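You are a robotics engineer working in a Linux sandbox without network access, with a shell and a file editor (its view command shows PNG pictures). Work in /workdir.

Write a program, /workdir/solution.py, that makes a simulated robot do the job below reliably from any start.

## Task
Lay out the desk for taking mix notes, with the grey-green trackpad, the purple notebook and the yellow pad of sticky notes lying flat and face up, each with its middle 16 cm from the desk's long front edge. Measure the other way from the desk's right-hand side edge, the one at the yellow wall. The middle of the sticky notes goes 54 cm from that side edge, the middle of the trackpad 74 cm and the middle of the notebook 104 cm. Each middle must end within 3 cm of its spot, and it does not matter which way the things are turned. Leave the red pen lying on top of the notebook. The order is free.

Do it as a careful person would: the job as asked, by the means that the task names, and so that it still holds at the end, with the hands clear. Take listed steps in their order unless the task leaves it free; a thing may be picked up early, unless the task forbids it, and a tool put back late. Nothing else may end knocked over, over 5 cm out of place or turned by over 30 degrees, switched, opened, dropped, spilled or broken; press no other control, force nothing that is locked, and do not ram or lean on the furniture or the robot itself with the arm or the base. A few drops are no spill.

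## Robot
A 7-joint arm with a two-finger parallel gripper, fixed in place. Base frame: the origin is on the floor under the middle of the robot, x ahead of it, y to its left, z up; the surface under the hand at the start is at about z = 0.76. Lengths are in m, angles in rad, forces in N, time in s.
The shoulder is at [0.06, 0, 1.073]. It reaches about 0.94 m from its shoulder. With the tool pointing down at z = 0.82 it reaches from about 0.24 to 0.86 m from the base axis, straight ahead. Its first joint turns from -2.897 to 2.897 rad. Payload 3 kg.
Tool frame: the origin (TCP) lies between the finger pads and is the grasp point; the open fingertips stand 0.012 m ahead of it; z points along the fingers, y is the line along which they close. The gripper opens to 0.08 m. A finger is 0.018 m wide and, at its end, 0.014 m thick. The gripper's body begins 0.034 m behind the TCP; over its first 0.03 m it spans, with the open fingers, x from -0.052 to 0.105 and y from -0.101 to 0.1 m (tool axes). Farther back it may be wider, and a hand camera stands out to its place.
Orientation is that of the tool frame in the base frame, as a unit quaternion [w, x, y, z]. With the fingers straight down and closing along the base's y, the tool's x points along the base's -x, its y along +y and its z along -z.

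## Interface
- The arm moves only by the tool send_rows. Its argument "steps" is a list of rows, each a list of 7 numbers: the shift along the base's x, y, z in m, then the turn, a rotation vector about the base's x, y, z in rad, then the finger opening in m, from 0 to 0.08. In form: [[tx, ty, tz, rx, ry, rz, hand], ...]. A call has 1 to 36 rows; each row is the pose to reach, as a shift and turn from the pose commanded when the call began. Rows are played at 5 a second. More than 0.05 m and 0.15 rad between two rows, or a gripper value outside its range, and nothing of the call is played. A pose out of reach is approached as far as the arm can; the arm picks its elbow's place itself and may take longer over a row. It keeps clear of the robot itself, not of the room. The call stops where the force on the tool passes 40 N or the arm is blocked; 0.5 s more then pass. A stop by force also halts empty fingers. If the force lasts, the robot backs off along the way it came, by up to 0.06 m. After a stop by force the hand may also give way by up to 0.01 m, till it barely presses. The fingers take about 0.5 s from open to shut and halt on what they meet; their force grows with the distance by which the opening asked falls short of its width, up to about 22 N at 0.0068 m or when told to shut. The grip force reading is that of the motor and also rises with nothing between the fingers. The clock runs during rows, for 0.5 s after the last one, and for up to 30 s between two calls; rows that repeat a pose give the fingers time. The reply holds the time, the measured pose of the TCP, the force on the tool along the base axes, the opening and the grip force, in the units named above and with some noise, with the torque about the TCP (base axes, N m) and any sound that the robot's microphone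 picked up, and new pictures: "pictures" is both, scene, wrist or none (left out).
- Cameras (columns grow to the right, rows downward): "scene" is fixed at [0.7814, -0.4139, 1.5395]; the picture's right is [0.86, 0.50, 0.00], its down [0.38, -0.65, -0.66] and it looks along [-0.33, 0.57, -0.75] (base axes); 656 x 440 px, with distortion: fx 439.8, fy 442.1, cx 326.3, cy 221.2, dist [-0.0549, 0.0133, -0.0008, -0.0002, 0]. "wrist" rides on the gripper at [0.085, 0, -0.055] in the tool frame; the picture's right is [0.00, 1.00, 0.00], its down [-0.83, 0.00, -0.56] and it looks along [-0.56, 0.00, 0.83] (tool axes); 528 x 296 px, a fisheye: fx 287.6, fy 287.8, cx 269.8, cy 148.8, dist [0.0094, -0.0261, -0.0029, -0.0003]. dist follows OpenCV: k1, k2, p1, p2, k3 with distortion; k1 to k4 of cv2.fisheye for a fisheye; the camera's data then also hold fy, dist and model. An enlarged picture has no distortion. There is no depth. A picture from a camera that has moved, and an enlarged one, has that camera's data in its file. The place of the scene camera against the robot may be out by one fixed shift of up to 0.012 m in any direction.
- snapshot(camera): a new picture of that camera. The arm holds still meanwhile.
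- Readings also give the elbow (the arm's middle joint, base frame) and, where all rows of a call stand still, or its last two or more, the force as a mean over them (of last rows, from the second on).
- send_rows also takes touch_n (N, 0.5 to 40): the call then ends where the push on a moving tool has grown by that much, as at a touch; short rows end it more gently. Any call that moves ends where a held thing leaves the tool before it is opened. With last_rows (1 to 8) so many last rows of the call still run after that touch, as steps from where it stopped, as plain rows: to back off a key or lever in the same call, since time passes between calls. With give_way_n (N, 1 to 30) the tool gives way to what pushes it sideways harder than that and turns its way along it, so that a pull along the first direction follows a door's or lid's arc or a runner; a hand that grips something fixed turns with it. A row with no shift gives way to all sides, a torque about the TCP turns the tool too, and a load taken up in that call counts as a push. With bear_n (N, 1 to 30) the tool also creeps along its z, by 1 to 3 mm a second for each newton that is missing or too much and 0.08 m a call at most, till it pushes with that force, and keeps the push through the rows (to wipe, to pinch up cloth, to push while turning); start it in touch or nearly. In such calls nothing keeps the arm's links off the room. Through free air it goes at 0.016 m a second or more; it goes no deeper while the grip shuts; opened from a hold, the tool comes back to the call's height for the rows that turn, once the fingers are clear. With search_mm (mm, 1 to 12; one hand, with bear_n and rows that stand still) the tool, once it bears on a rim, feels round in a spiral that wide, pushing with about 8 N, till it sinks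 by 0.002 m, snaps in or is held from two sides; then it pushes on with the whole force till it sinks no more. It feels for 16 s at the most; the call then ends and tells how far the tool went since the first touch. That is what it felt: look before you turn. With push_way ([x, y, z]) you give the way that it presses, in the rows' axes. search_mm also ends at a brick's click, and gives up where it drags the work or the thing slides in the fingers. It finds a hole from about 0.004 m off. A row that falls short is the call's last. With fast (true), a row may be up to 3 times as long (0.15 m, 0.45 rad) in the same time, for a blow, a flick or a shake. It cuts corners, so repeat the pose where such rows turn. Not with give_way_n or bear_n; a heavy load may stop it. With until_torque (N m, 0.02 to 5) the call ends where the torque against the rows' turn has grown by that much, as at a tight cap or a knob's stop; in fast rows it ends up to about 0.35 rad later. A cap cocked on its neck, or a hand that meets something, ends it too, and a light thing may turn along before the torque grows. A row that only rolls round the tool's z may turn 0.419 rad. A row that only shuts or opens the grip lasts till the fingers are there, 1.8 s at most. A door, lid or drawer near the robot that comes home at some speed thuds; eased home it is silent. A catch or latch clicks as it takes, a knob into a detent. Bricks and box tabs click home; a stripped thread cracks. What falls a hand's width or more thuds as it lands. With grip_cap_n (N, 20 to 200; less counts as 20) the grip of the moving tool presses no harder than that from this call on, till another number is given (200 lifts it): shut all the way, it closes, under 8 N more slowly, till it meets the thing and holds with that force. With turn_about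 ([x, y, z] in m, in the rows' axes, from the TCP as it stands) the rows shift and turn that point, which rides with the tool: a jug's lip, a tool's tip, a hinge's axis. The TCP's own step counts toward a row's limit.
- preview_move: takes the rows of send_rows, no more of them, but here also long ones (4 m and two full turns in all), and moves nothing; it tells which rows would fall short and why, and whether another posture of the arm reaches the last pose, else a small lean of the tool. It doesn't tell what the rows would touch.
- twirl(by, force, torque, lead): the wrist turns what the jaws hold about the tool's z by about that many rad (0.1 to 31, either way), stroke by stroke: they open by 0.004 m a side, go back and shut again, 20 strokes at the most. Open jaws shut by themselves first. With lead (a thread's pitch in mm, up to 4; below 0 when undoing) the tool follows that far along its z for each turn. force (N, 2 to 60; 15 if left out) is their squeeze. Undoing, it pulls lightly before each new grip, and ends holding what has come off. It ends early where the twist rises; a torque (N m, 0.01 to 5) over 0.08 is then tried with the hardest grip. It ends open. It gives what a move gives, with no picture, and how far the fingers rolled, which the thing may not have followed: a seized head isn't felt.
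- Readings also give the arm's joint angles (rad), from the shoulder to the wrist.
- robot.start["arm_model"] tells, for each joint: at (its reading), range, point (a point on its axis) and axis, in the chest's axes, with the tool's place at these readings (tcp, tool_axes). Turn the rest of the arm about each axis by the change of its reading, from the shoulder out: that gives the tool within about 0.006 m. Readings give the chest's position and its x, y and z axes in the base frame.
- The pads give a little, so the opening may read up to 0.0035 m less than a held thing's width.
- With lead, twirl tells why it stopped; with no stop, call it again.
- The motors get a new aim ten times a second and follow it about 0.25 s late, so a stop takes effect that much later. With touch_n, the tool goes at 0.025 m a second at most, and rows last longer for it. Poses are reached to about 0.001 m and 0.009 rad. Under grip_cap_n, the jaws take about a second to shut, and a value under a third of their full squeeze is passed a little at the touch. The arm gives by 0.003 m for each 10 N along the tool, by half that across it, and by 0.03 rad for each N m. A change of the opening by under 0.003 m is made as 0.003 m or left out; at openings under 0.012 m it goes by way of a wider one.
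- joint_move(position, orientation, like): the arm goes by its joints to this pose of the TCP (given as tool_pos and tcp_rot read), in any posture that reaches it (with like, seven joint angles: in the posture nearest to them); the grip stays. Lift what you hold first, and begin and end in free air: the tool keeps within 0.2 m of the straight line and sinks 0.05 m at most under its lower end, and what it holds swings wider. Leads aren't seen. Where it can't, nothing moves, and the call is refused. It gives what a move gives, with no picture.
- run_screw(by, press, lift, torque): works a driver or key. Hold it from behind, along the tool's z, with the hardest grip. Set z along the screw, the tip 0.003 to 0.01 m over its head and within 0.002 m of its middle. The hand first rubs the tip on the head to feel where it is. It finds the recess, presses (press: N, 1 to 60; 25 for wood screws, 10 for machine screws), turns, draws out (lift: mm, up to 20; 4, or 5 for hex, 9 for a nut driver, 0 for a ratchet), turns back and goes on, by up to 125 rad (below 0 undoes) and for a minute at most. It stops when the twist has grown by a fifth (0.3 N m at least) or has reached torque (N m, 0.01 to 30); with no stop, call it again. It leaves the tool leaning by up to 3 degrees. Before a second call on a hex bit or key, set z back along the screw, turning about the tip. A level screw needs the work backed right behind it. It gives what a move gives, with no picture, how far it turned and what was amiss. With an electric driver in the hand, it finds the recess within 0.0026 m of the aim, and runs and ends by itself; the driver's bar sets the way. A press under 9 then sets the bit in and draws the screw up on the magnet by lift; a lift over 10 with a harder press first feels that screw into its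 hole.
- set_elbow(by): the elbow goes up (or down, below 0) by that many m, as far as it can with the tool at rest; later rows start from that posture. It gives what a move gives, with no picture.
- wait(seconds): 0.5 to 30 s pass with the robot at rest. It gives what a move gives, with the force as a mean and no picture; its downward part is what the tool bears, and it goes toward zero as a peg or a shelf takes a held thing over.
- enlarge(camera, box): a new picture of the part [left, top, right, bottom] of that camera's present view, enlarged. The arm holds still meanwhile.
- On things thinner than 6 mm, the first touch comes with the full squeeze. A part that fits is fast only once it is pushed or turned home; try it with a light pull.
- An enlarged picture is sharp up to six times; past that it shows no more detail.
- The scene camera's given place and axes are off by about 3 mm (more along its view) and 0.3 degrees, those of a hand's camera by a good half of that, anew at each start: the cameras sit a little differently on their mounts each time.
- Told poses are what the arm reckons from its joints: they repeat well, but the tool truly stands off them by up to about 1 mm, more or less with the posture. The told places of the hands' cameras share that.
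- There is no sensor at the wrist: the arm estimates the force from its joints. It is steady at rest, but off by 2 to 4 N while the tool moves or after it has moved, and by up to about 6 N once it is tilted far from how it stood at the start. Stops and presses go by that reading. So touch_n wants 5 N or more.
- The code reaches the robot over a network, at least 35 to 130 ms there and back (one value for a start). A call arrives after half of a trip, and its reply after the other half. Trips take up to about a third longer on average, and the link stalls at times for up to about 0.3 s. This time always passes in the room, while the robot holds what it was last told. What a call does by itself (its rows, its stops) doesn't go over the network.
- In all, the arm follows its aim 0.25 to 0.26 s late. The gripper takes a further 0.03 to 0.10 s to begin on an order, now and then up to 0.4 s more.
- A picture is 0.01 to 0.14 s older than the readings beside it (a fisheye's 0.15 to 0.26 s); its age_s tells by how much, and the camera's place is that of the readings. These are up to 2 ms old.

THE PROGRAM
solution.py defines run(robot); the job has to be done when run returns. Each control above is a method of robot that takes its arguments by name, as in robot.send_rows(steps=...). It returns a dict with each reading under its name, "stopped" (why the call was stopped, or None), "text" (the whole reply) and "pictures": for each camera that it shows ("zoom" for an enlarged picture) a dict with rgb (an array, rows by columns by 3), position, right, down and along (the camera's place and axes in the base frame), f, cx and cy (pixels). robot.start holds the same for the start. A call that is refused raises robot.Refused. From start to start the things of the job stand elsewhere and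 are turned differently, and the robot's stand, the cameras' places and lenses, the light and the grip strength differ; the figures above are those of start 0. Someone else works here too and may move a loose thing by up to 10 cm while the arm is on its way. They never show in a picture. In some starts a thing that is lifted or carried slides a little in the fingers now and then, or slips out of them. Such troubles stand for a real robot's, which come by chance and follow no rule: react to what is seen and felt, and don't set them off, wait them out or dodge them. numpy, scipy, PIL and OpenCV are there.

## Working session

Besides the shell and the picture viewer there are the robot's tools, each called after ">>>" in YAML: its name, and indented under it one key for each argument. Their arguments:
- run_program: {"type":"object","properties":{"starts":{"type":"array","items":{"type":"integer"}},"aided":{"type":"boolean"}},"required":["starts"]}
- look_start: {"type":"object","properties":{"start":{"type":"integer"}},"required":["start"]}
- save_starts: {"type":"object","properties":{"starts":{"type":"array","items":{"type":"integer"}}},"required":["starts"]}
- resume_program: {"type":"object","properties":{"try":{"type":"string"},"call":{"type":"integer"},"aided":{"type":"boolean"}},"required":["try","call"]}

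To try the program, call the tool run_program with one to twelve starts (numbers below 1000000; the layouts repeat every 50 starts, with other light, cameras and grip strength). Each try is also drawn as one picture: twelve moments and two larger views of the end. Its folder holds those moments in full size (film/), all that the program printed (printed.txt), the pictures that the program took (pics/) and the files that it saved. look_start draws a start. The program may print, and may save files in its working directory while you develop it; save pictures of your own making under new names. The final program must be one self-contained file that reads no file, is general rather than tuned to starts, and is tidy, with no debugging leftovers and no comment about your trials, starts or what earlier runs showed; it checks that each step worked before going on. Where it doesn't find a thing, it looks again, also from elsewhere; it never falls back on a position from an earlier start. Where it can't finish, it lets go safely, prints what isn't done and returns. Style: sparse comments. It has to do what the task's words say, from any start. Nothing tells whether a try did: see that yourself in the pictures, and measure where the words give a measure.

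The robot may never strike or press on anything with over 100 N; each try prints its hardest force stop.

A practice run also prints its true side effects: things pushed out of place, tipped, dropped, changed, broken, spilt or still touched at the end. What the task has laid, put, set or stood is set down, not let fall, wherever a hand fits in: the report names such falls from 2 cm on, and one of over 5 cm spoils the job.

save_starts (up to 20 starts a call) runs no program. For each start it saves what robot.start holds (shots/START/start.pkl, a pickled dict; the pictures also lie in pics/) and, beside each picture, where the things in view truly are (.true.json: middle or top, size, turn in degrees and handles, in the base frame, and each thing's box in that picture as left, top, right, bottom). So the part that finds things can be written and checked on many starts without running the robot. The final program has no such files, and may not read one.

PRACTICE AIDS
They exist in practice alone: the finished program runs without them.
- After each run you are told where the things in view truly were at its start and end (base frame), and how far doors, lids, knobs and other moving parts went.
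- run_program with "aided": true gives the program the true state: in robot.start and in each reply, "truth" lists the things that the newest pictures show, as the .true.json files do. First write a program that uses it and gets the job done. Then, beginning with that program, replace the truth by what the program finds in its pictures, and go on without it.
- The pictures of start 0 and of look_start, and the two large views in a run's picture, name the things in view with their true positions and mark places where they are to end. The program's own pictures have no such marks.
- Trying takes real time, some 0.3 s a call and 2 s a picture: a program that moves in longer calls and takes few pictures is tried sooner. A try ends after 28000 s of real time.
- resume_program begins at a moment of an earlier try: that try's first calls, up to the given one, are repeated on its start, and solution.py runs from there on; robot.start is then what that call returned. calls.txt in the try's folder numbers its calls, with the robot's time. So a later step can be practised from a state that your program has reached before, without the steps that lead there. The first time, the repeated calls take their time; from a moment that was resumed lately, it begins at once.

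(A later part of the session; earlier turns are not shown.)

View /workdir/runs/038_start40/film.png

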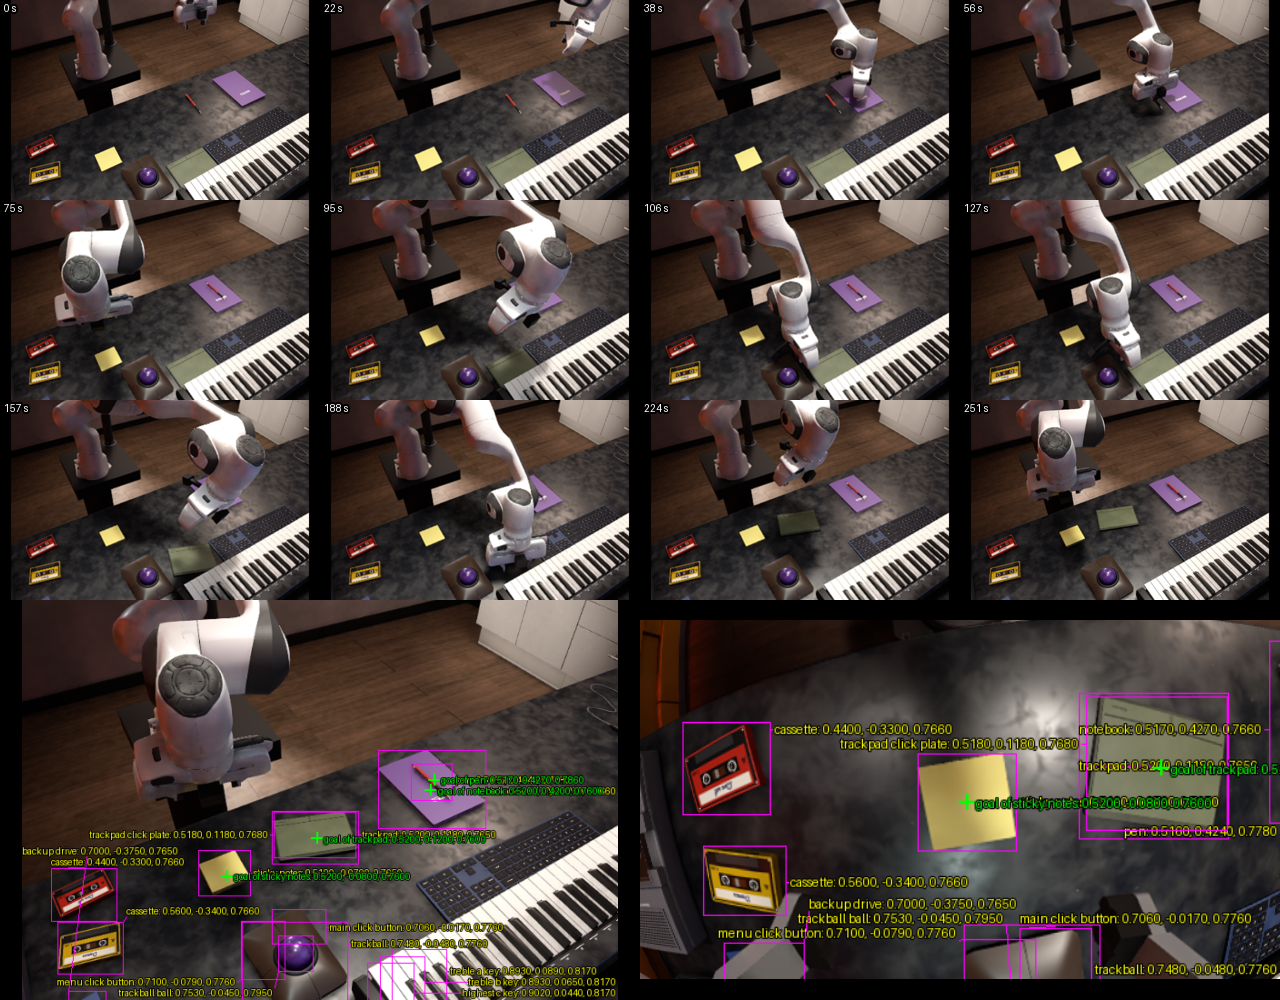

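>>> run_program:
  starts: [45,46,47,48,49]

```text
start 45: the program ran to its end; ended at 198 s after 119 calls; force stops 0; side effects: none; picture: runs/039_start45/film.png
truly, at the start (base frame, m): trackpad middle [0.6, 0.206, 0.765], turned -90.0 degrees; desk front top [0.47, 0.37, 0.76], turned -90.0 degrees; notebook middle [0.451, 0.71, 0.766], turned -90.0 degrees; pen middle [0.387, 0.331, 0.765], turned 72.0 degrees; sticky notes middle [0.54, -0.157, 0.765], turned 19.0 degrees; trackpad click plate middle [0.598, 0.206, 0.768], slid to -0.0 (shut 0.0, open 0.001); second control key middle [0.686, 0.353, 0.767], slid to -0.0 (shut 0.0, open 0.001); menu key middle [0.686, 0.378, 0.767], slid to -0.0 (shut 0.0, open 0.001); left arrow key middle [0.687, 0.326, 0.767], slid to -0.0 (shut 0.0, open 0.001); second alt key middle [0.686, 0.401, 0.767], slid to -0.0 (shut 0.0, open 0.001); down arrow key middle [0.687, 0.308, 0.767], slid to -0.0 (shut 0.0, open 0.001); right arrow key middle [0.687, 0.29, 0.767], slid to -0.0 (shut 0.0, open 0.001); keypad zero key middle [0.688, 0.258, 0.767], slid to -0.0 (shut 0.0, open 0.001)
truly, at the end (base frame, m): trackpad middle [0.468, 0.122, 0.765], turned -89.0 degrees; desk front top [0.47, 0.37, 0.76], turned -90.0 degrees; notebook middle [0.468, 0.425, 0.766], turned -90.0 degrees; pen middle [0.468, 0.419, 0.778], turned 0.0 degrees; sticky notes middle [0.468, -0.073, 0.765], turned 19.0 degrees; menu click button middle [0.66, -0.079, 0.776], slid to -0.0 (shut 0.0, open 0.001); main click button middle [0.657, -0.017, 0.776], slid to -0.0 (shut 0.0, open 0.001); trackpad click plate middle [0.466, 0.122, 0.768], slid to -0.0 (shut 0.0, open 0.001); trackball ball middle [0.703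, -0.045, 0.795], turned -90.0 degrees; trackball middle [0.698, -0.048, 0.776], turned -88.0 degrees; cassette middle [0.39, -0.33, 0.766], turned -83.0 degrees; cassette middle [0.51, -0.34, 0.766], turned -102.0 degrees; backup drive middle [0.65, -0.375, 0.765], turned -82.0 degrees; keypad enter key middle [0.688, 0.212, 0.767], slid to -0.0 (shut 0.0, open 0.001); treble b key middle [0.843, 0.065, 0.817], turned to -0.0 degrees (shut 0.0, open 3.0); keypad tab key middle [0.706, 0.213, 0.767], slid to -0.0 (shut 0.0, open 0.001)
truly, parts that move: trackpad click plate slides from 0 (shut) to 1 (open) mm: -0 at the start, -0 to -0 on the way, -0 at the end; second control key slides from 0 (shut) to 1 (open) mm: -0 at the start, -0 to -0 on the way, -0 at the end; menu key slides from 0 (shut) to 1 (open) mm: -0 at the start, -0 to -0 on the way, -0 at the end; left arrow key slides from 0 (shut) to 1 (open) mm: -0 at the start, -0 to -0 on the way, -0 at the end; second alt key slides from 0 (shut) to 1 (open) mm: -0 at the start, -0 to -0 on the way, -0 at the end; down arrow key slides from 0 (shut) to 1 (open) mm: -0 at the start, -0 to -0 on the way, -0 at the end; right arrow key slides from 0 (shut) to 1 (open) mm: -0 at the start, -0 to -0 on the way, -0 at the end; keypad zero key slides from 0 (shut) to 1 (open) mm: -0 at the start, -0 to -0 on the way, -0 at the end
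The desk is laid out.

start 46: the program ran to its end; ended at 200 s after 120 calls; force stops 0; side effects: none; picture: runs/039_start46/film.png
truly, at the start (base frame, m): trackpad middle [0.642, 0.157, 0.765], turned -90.0 degrees; desk front top [0.52, 0.37, 0.76], turned -90.0 degrees; notebook middle [0.452, 0.719, 0.766], turned -90.0 degrees; pen middle [0.5, 0.086, 0.765], turned 132.0 degrees; sticky notes middle [0.586, -0.121, 0.765], turned -63.0 degrees; trackpad click plate middle [0.64, 0.157, 0.768], slid to -0.0 (shut 0.0, open 0.001); main click button middle [0.707, -0.017, 0.776], slid to -0.0 (shut 0.0, open 0.001); menu click button middle [0.71, -0.079, 0.776], slid to -0.0 (shut 0.0, open 0.001); trackball ball middle [0.753, -0.045, 0.795], turned -90.0 degrees; cassette middle [0.44, -0.33, 0.766], turned -83.0 degrees; trackball middle [0.748, -0.048, 0.776], turned -88.0 degrees
truly, at the end (base frame, m): trackpad middle [0.522, 0.123, 0.765], turned -91.0 degrees; desk front top [0.52, 0.37, 0.76], turned -90.0 degrees; notebook middle [0.522, 0.422, 0.766], turned -90.0 degrees; pen middle [0.525, 0.419, 0.778], turned 180.0 degrees; sticky notes middle [0.519, -0.075, 0.765], turned -63.0 degrees; menu click button middle [0.71, -0.079, 0.776], slid to -0.0 (shut 0.0, open 0.001); main click button middle [0.707, -0.017, 0.776], slid to -0.0 (shut 0.0, open 0.001); trackpad click plate middle [0.52, 0.123, 0.768], slid to -0.0 (shut 0.0, open 0.001); trackball ball middle [0.753, -0.045, 0.795], turned -90.0 degrees; trackball middle [0.748, -0.048, 0.776], turned -88.0 degrees; cassette middle [0.56, -0.34, 0.766], turned -102.0 degrees; cassette middle [0.44, -0.33, 0.766], turned -83.0 degrees; backup drive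 middle [0.7, -0.375, 0.765], turned -82.0 degrees; keypad enter key middle [0.738, 0.212, 0.767], slid to -0.0 (shut 0.0, open 0.001); treble b key middle [0.893, 0.065, 0.817], turned to -0.0 degrees (shut 0.0, open 3.0); keypad tab key middle [0.756, 0.213, 0.767], slid to -0.0 (shut 0.0, open 0.001)
truly, parts that move: trackpad click plate slides from 0 (shut) to 1 (open) mm: -0 at the start, -0 to -0 on the way, -0 at the end; main click button slides from 0 (shut) to 1 (open) mm: -0 at the start, -0 to -0 on the way, -0 at the end; menu click button slides from 0 (shut) to 1 (open) mm: -0 at the start, -0 to -0 on the way, -0 at the end; tape rewind key slides from 0 (shut) to 3 (open) mm: -0 at the start, -0 to -0 on the way, -0 at the end; cassette lid turns from 0 (shut) to 100 (open) degrees: 0.3 at the start, 0.3 to 0.3 on the way, 0.3 at the end; copy button slides from 0 (shut) to 2 (open) mm: -0 at the start, -0 to -0 on the way, -0 at the end; treble e key turns from 0 (shut) to 3 (open) degrees: -0 at the start, -0 to -0 on the way, -0 at the end; treble d key turns from 0 (shut) to 3 (open) degrees: -0 at the start, -0 to -0 on the way, -0 at the end
Pen: someone may have moved the pen.
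Pen: it did not arrive in the fingers.
The desk is laid out.

start 47: the program ran to its end; ended at 250 s after 139 calls; force stops 0; side effects: none; picture: runs/039_start47/film.png
truly, at the start (base frame, m): trackpad middle [0.738, 0.115, 0.765], turned -90.0 degrees; desk front top [0.47, 0.37, 0.76], turned -90.0 degrees; notebook middle [0.48, 0.657, 0.766], turned -90.0 degrees; pen middle [0.532, 0.249, 0.765], turned -164.0 degrees; sticky notes middle [0.559, -0.158, 0.765], turned -87.0 degrees; main click button middle [0.657, -0.017, 0.776], slid to -0.0 (shut 0.0, open 0.001); trackball ball middle [0.703, -0.045, 0.795], turned -90.0 degrees; menu click button middle [0.66, -0.079, 0.776], slid to -0.0 (shut 0.0, open 0.001); trackball middle [0.698, -0.048, 0.776], turned -88.0 degrees; trackpad click plate middle [0.736, 0.115, 0.768], slid to -0.0 (shut 0.0, open 0.001); keypad enter key middle [0.688, 0.212, 0.767], slid to -0.0 (shut 0.0, open 0.001); keypad tab key middle [0.706, 0.213, 0.767], slid to -0.0 (shut 0.0, open 0.001); keypad full-stop key middle [0.688, 0.231, 0.767], slid to -0.0 (shut 0.0, open 0.001); keypad three key middle [0.706, 0.231, 0.767], slid to -0.0 (shut 0.0, open 0.001); keypad equals key middle [0.725, 0.213, 0.768], slid to -0.0 (shut 0.0, open 0.001); keypad zero key middle [0.688, 0.258, 0.767], slid to -0.0 (shut 0.0, open 0.001)
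truly, at the end (base frame, m): trackpad middle [0.471, 0.119, 0.765], turned -110.0 degrees; desk front top [0.47, 0.37, 0.76], turned -90.0 degrees; notebook middle [0.469, 0.421, 0.766], turned -90.0 degrees; pen middle [0.471, 0.421, 0.778], turned -180.0 degrees; sticky notes middle [0.469, -0.075, 0.765], turned -87.0 degrees; menu click button middle [0.66, -0.079, 0.776], slid to -0.0 (shut 0.0, open 0.001); main click button middle [0.657, -0.017, 0.776], slid to -0.0 (shut 0.0, open 0.001); trackpad click plate middle [0.469, 0.12, 0.768], slid to -0.0 (shut 0.0, open 0.001); trackball ball middle [0.703, -0.045, 0.795], turned -90.0 degrees; trackball middle [0.698, -0.048, 0.776], turned -88.0 degrees; cassette middle [0.51, -0.34, 0.766], turned -102.0 degrees; cassette middle [0.39, -0.33, 0.766], turned -83.0 degrees; backup drive middle [0.65, -0.375, 0.765], turned -82.0 degrees; treble b key middle [0.843, 0.065, 0.817], turned to -0.0 degrees (shut 0.0, open 3.0); highest c key middle [0.852, 0.044, 0.817], turned to -0.0 degrees (shut 0.0, open 3.0); treble a key middle [0.842, 0.089, 0.817], turned to -0.0 degrees (shut 0.0, open 3.0)
truly, parts that move: main click button slides from 0 (shut) to 1 (open) mm: -0 at the start, -0 to -0 on the way, -0 at the end; menu click button slides from 0 (shut) to 1 (open) mm: -0 at the start, -0 to -0 on the way, -0 at the end; trackpad click plate slides from 0 (shut) to 1 (open) mm: -0 at the start, -0 to -0 on the way, -0 at the end; keypad enter key slides from 0 (shut) to 1 (open) mm: -0 at the start, -0 to -0 on the way, -0 at the end; keypad tab key slides from 0 (shut) to 1 (open) mm: -0 at the start, -0 to -0 on the way, -0 at the end; keypad full-stop key slides from 0 (shut) to 1 (open) mm: -0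 at the start, -0 to -0 on the way, -0 at the end; keypad three key slides from 0 (shut) to 1 (open) mm: -0 at the start, -0 to -0 on the way, -0 at the end; keypad equals key slides from 0 (shut) to 1 (open) mm: -0 at the start, -0 to -0 on the way, -0 at the end
The desk is laid out.

start 48: the program ran to its end; ended at 272 s after 150 calls; force stops 0; side effects: none; picture: runs/039_start48/film.png
truly, at the start (base frame, m): trackpad middle [0.788, 0.115, 0.765], turned -90.0 degrees; desk front top [0.52, 0.37, 0.76], turned -90.0 degrees; notebook middle [0.592, 0.651, 0.766], turned -90.0 degrees; pen middle [0.614, 0.061, 0.765], turned 114.0 degrees; sticky notes middle [0.603, -0.089, 0.765], turned 165.0 degrees; main click button middle [0.707, -0.017, 0.776], slid to -0.0 (shut 0.0, open 0.001); menu click button middle [0.71, -0.079, 0.776], slid to -0.0 (shut 0.0, open 0.001); cassette middle [0.44, -0.33, 0.766], turned -83.0 degrees; trackball ball middle [0.753, -0.045, 0.795], turned -90.0 degrees; cassette middle [0.56, -0.34, 0.766], turned -102.0 degrees; trackball middle [0.748, -0.048, 0.776], turned -88.0 degrees; trackpad click plate middle [0.786, 0.115, 0.768], slid to -0.0 (shut 0.0, open 0.001); keypad full-stop key middle [0.738, 0.231, 0.767], slid to -0.0 (shut 0.0, open 0.001)
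truly, at the end (base frame, m): trackpad middle [0.521, 0.121, 0.765], turned -110.0 degrees; desk front top [0.52, 0.37, 0.76], turned -90.0 degrees; notebook middle [0.52, 0.423, 0.766], turned -90.0 degrees; pen middle [0.521, 0.422, 0.778], turned 180.0 degrees; sticky notes middle [0.517, -0.078, 0.765], turned 165.0 degrees; menu click button middle [0.71, -0.079, 0.776], slid to -0.0 (shut 0.0, open 0.001); main click button middle [0.707, -0.017, 0.776], slid to -0.0 (shut 0.0, open 0.001); trackpad click plate middle [0.519, 0.121, 0.768], slid to -0.0 (shut 0.0, open 0.001); trackball ball middle [0.753, -0.045, 0.795], turned -90.0 degrees; trackball middle [0.748, -0.048, 0.776], turned -88.0 degrees; cassette middle [0.56, -0.34, 0.766], turned -102.0 degrees; cassette middle [0.44, -0.33, 0.766], turned -83.0 degrees; backup drive middle [0.7, -0.375, 0.765], turned -82.0 degrees; treble b key middle [0.893, 0.065, 0.817], turned to -0.0 degrees (shut 0.0, open 3.0); highest c key middle [0.902, 0.044, 0.817], turned to -0.0 degrees (shut 0.0, open 3.0); treble a key middle [0.892, 0.089, 0.817], turned to -0.0 degrees (shut 0.0, open 3.0)
truly, parts that move: main click button slides from 0 (shut) to 1 (open) mm: -0 at the start, -0 to -0 on the way, -0 at the end; menu click button slides from 0 (shut) to 1 (open) mm: -0 at the start, -0 to -0 on the way, -0 at the end; trackpad click plate slides from 0 (shut) to 1 (open) mm: -0 at the start, -0 to -0 on the way, -0 at the end; keypad full-stop key slides from 0 (shut) to 1 (open) mm: -0 at the start, -0 to -0 on the way, -0 at the end; tape rewind key slides from 0 (shut) to 3 (open) mm: -0 at the start, -0 to -0 on the way, -0 at the end; cassette lid turns from 0 (shut) to 100 (open) degrees: 0.3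 at the start, 0.3 to 0.3 on the way, 0.3 at the end; treble e key turns from 0 (shut) to 3 (open) degrees: -0 at the start, -0 to -0 on the way, -0 at the end; treble d key turns from 0 (shut) to 3 (open) degrees: -0 at the start, -0 to -0 on the way, -0 at the end
Pen: it did not arrive in the fingers.
The desk is laid out.

start 49: the program ran to its end; ended at 286 s after 175 calls; force stops 0; side effects: none; picture: runs/039_start49/film.png
truly, at the start (base frame, m): trackpad middle [0.617, 0.497, 0.765], turned -45.0 degrees; desk front top [0.247, 0.488, 0.76], turned -45.0 degrees; notebook middle [0.109, 0.834, 0.766], turned -45.0 degrees; pen middle [0.283, 0.544, 0.765], turned -119.0 degrees; sticky notes middle [0.661, 0.185, 0.765], turned -124.0 degrees; cassette middle [0.686, -0.063, 0.766], turned -38.0 degrees; cassette middle [0.778, 0.014, 0.766], turned -57.0 degrees; main click button middle [0.653, 0.346, 0.776], slid to -0.0 (shut 0.0, open 0.001); menu click button middle [0.699, 0.305, 0.776], slid to -0.0 (shut 0.0, open 0.001)
truly, at the end (base frame, m): trackpad middle [0.421, 0.314, 0.765], turned -67.0 degrees; desk front top [0.247, 0.488, 0.76], turned -45.0 degrees; notebook middle [0.206, 0.53, 0.766], turned -45.0 degrees; pen middle [0.222, 0.52, 0.779], turned -136.0 degrees; sticky notes middle [0.558, 0.177, 0.765], turned -124.0 degrees; menu click button middle [0.701, 0.305, 0.776], slid to -0.0 (shut 0.0, open 0.001); main click button middle [0.655, 0.347, 0.776], slid to -0.0 (shut 0.0, open 0.001); trackpad click plate middle [0.419, 0.313, 0.768], slid to -0.0 (shut 0.0, open 0.001); trackball ball middle [0.708, 0.359, 0.795], turned -47.0 degrees; trackball middle [0.706, 0.354, 0.776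], turned -43.0 degrees; cassette middle [0.686, -0.063, 0.766], turned -38.0 degrees; cassette middle [0.778, 0.014, 0.766], turned -57.0 degrees; backup drive middle [0.902, 0.089, 0.765], turned -37.0 degrees; treble b key middle [0.726, 0.536, 0.817], turned to -0.0 degrees (shut 0.0, open 3.0); highest c key middle [0.748, 0.527, 0.817], turned to -0.0 degrees (shut 0.0, open 3.0); keypad enter key middle [0.493, 0.545, 0.767], slid to -0.0 (shut 0.0, open 0.001)
truly, parts that move: main click button slides from 0 (shut) to 1 (open) mm: -0 at the start, -0 to -0 on the way, -0 at the end; menu click button slides from 0 (shut) to 1 (open) mm: -0 at the start, -0 to -0 on the way, -0 at the end; cassette lid turns from 0 (shut) to 100 (open) degrees: 0.3 at the start, 0.3 to 0.3 on the way, 0.3 at the end; tape rewind key slides from 0 (shut) to 3 (open) mm: -0 at the start, -0 to -0 on the way, -0 at the end; treble d key turns from 0 (shut) to 3 (open) degrees: -0 at the start, -0 to -0 on the way, -0 at the end; treble c key turns from 0 (shut) to 3 (open) degrees: -0 at the start, -0 to -0 on the way, -0 at the end; treble e key turns from 0 (shut) to 3 (open) degrees: -0 at the start, -0 to -0 on the way, -0 at the end; alto b key turns from 0 (shut) to 3 (open) degrees: -0 at the start, -0 to -0 on the way, -0 at the end
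Notebook: someone may have moved the pen.
The desk is laid out.
```

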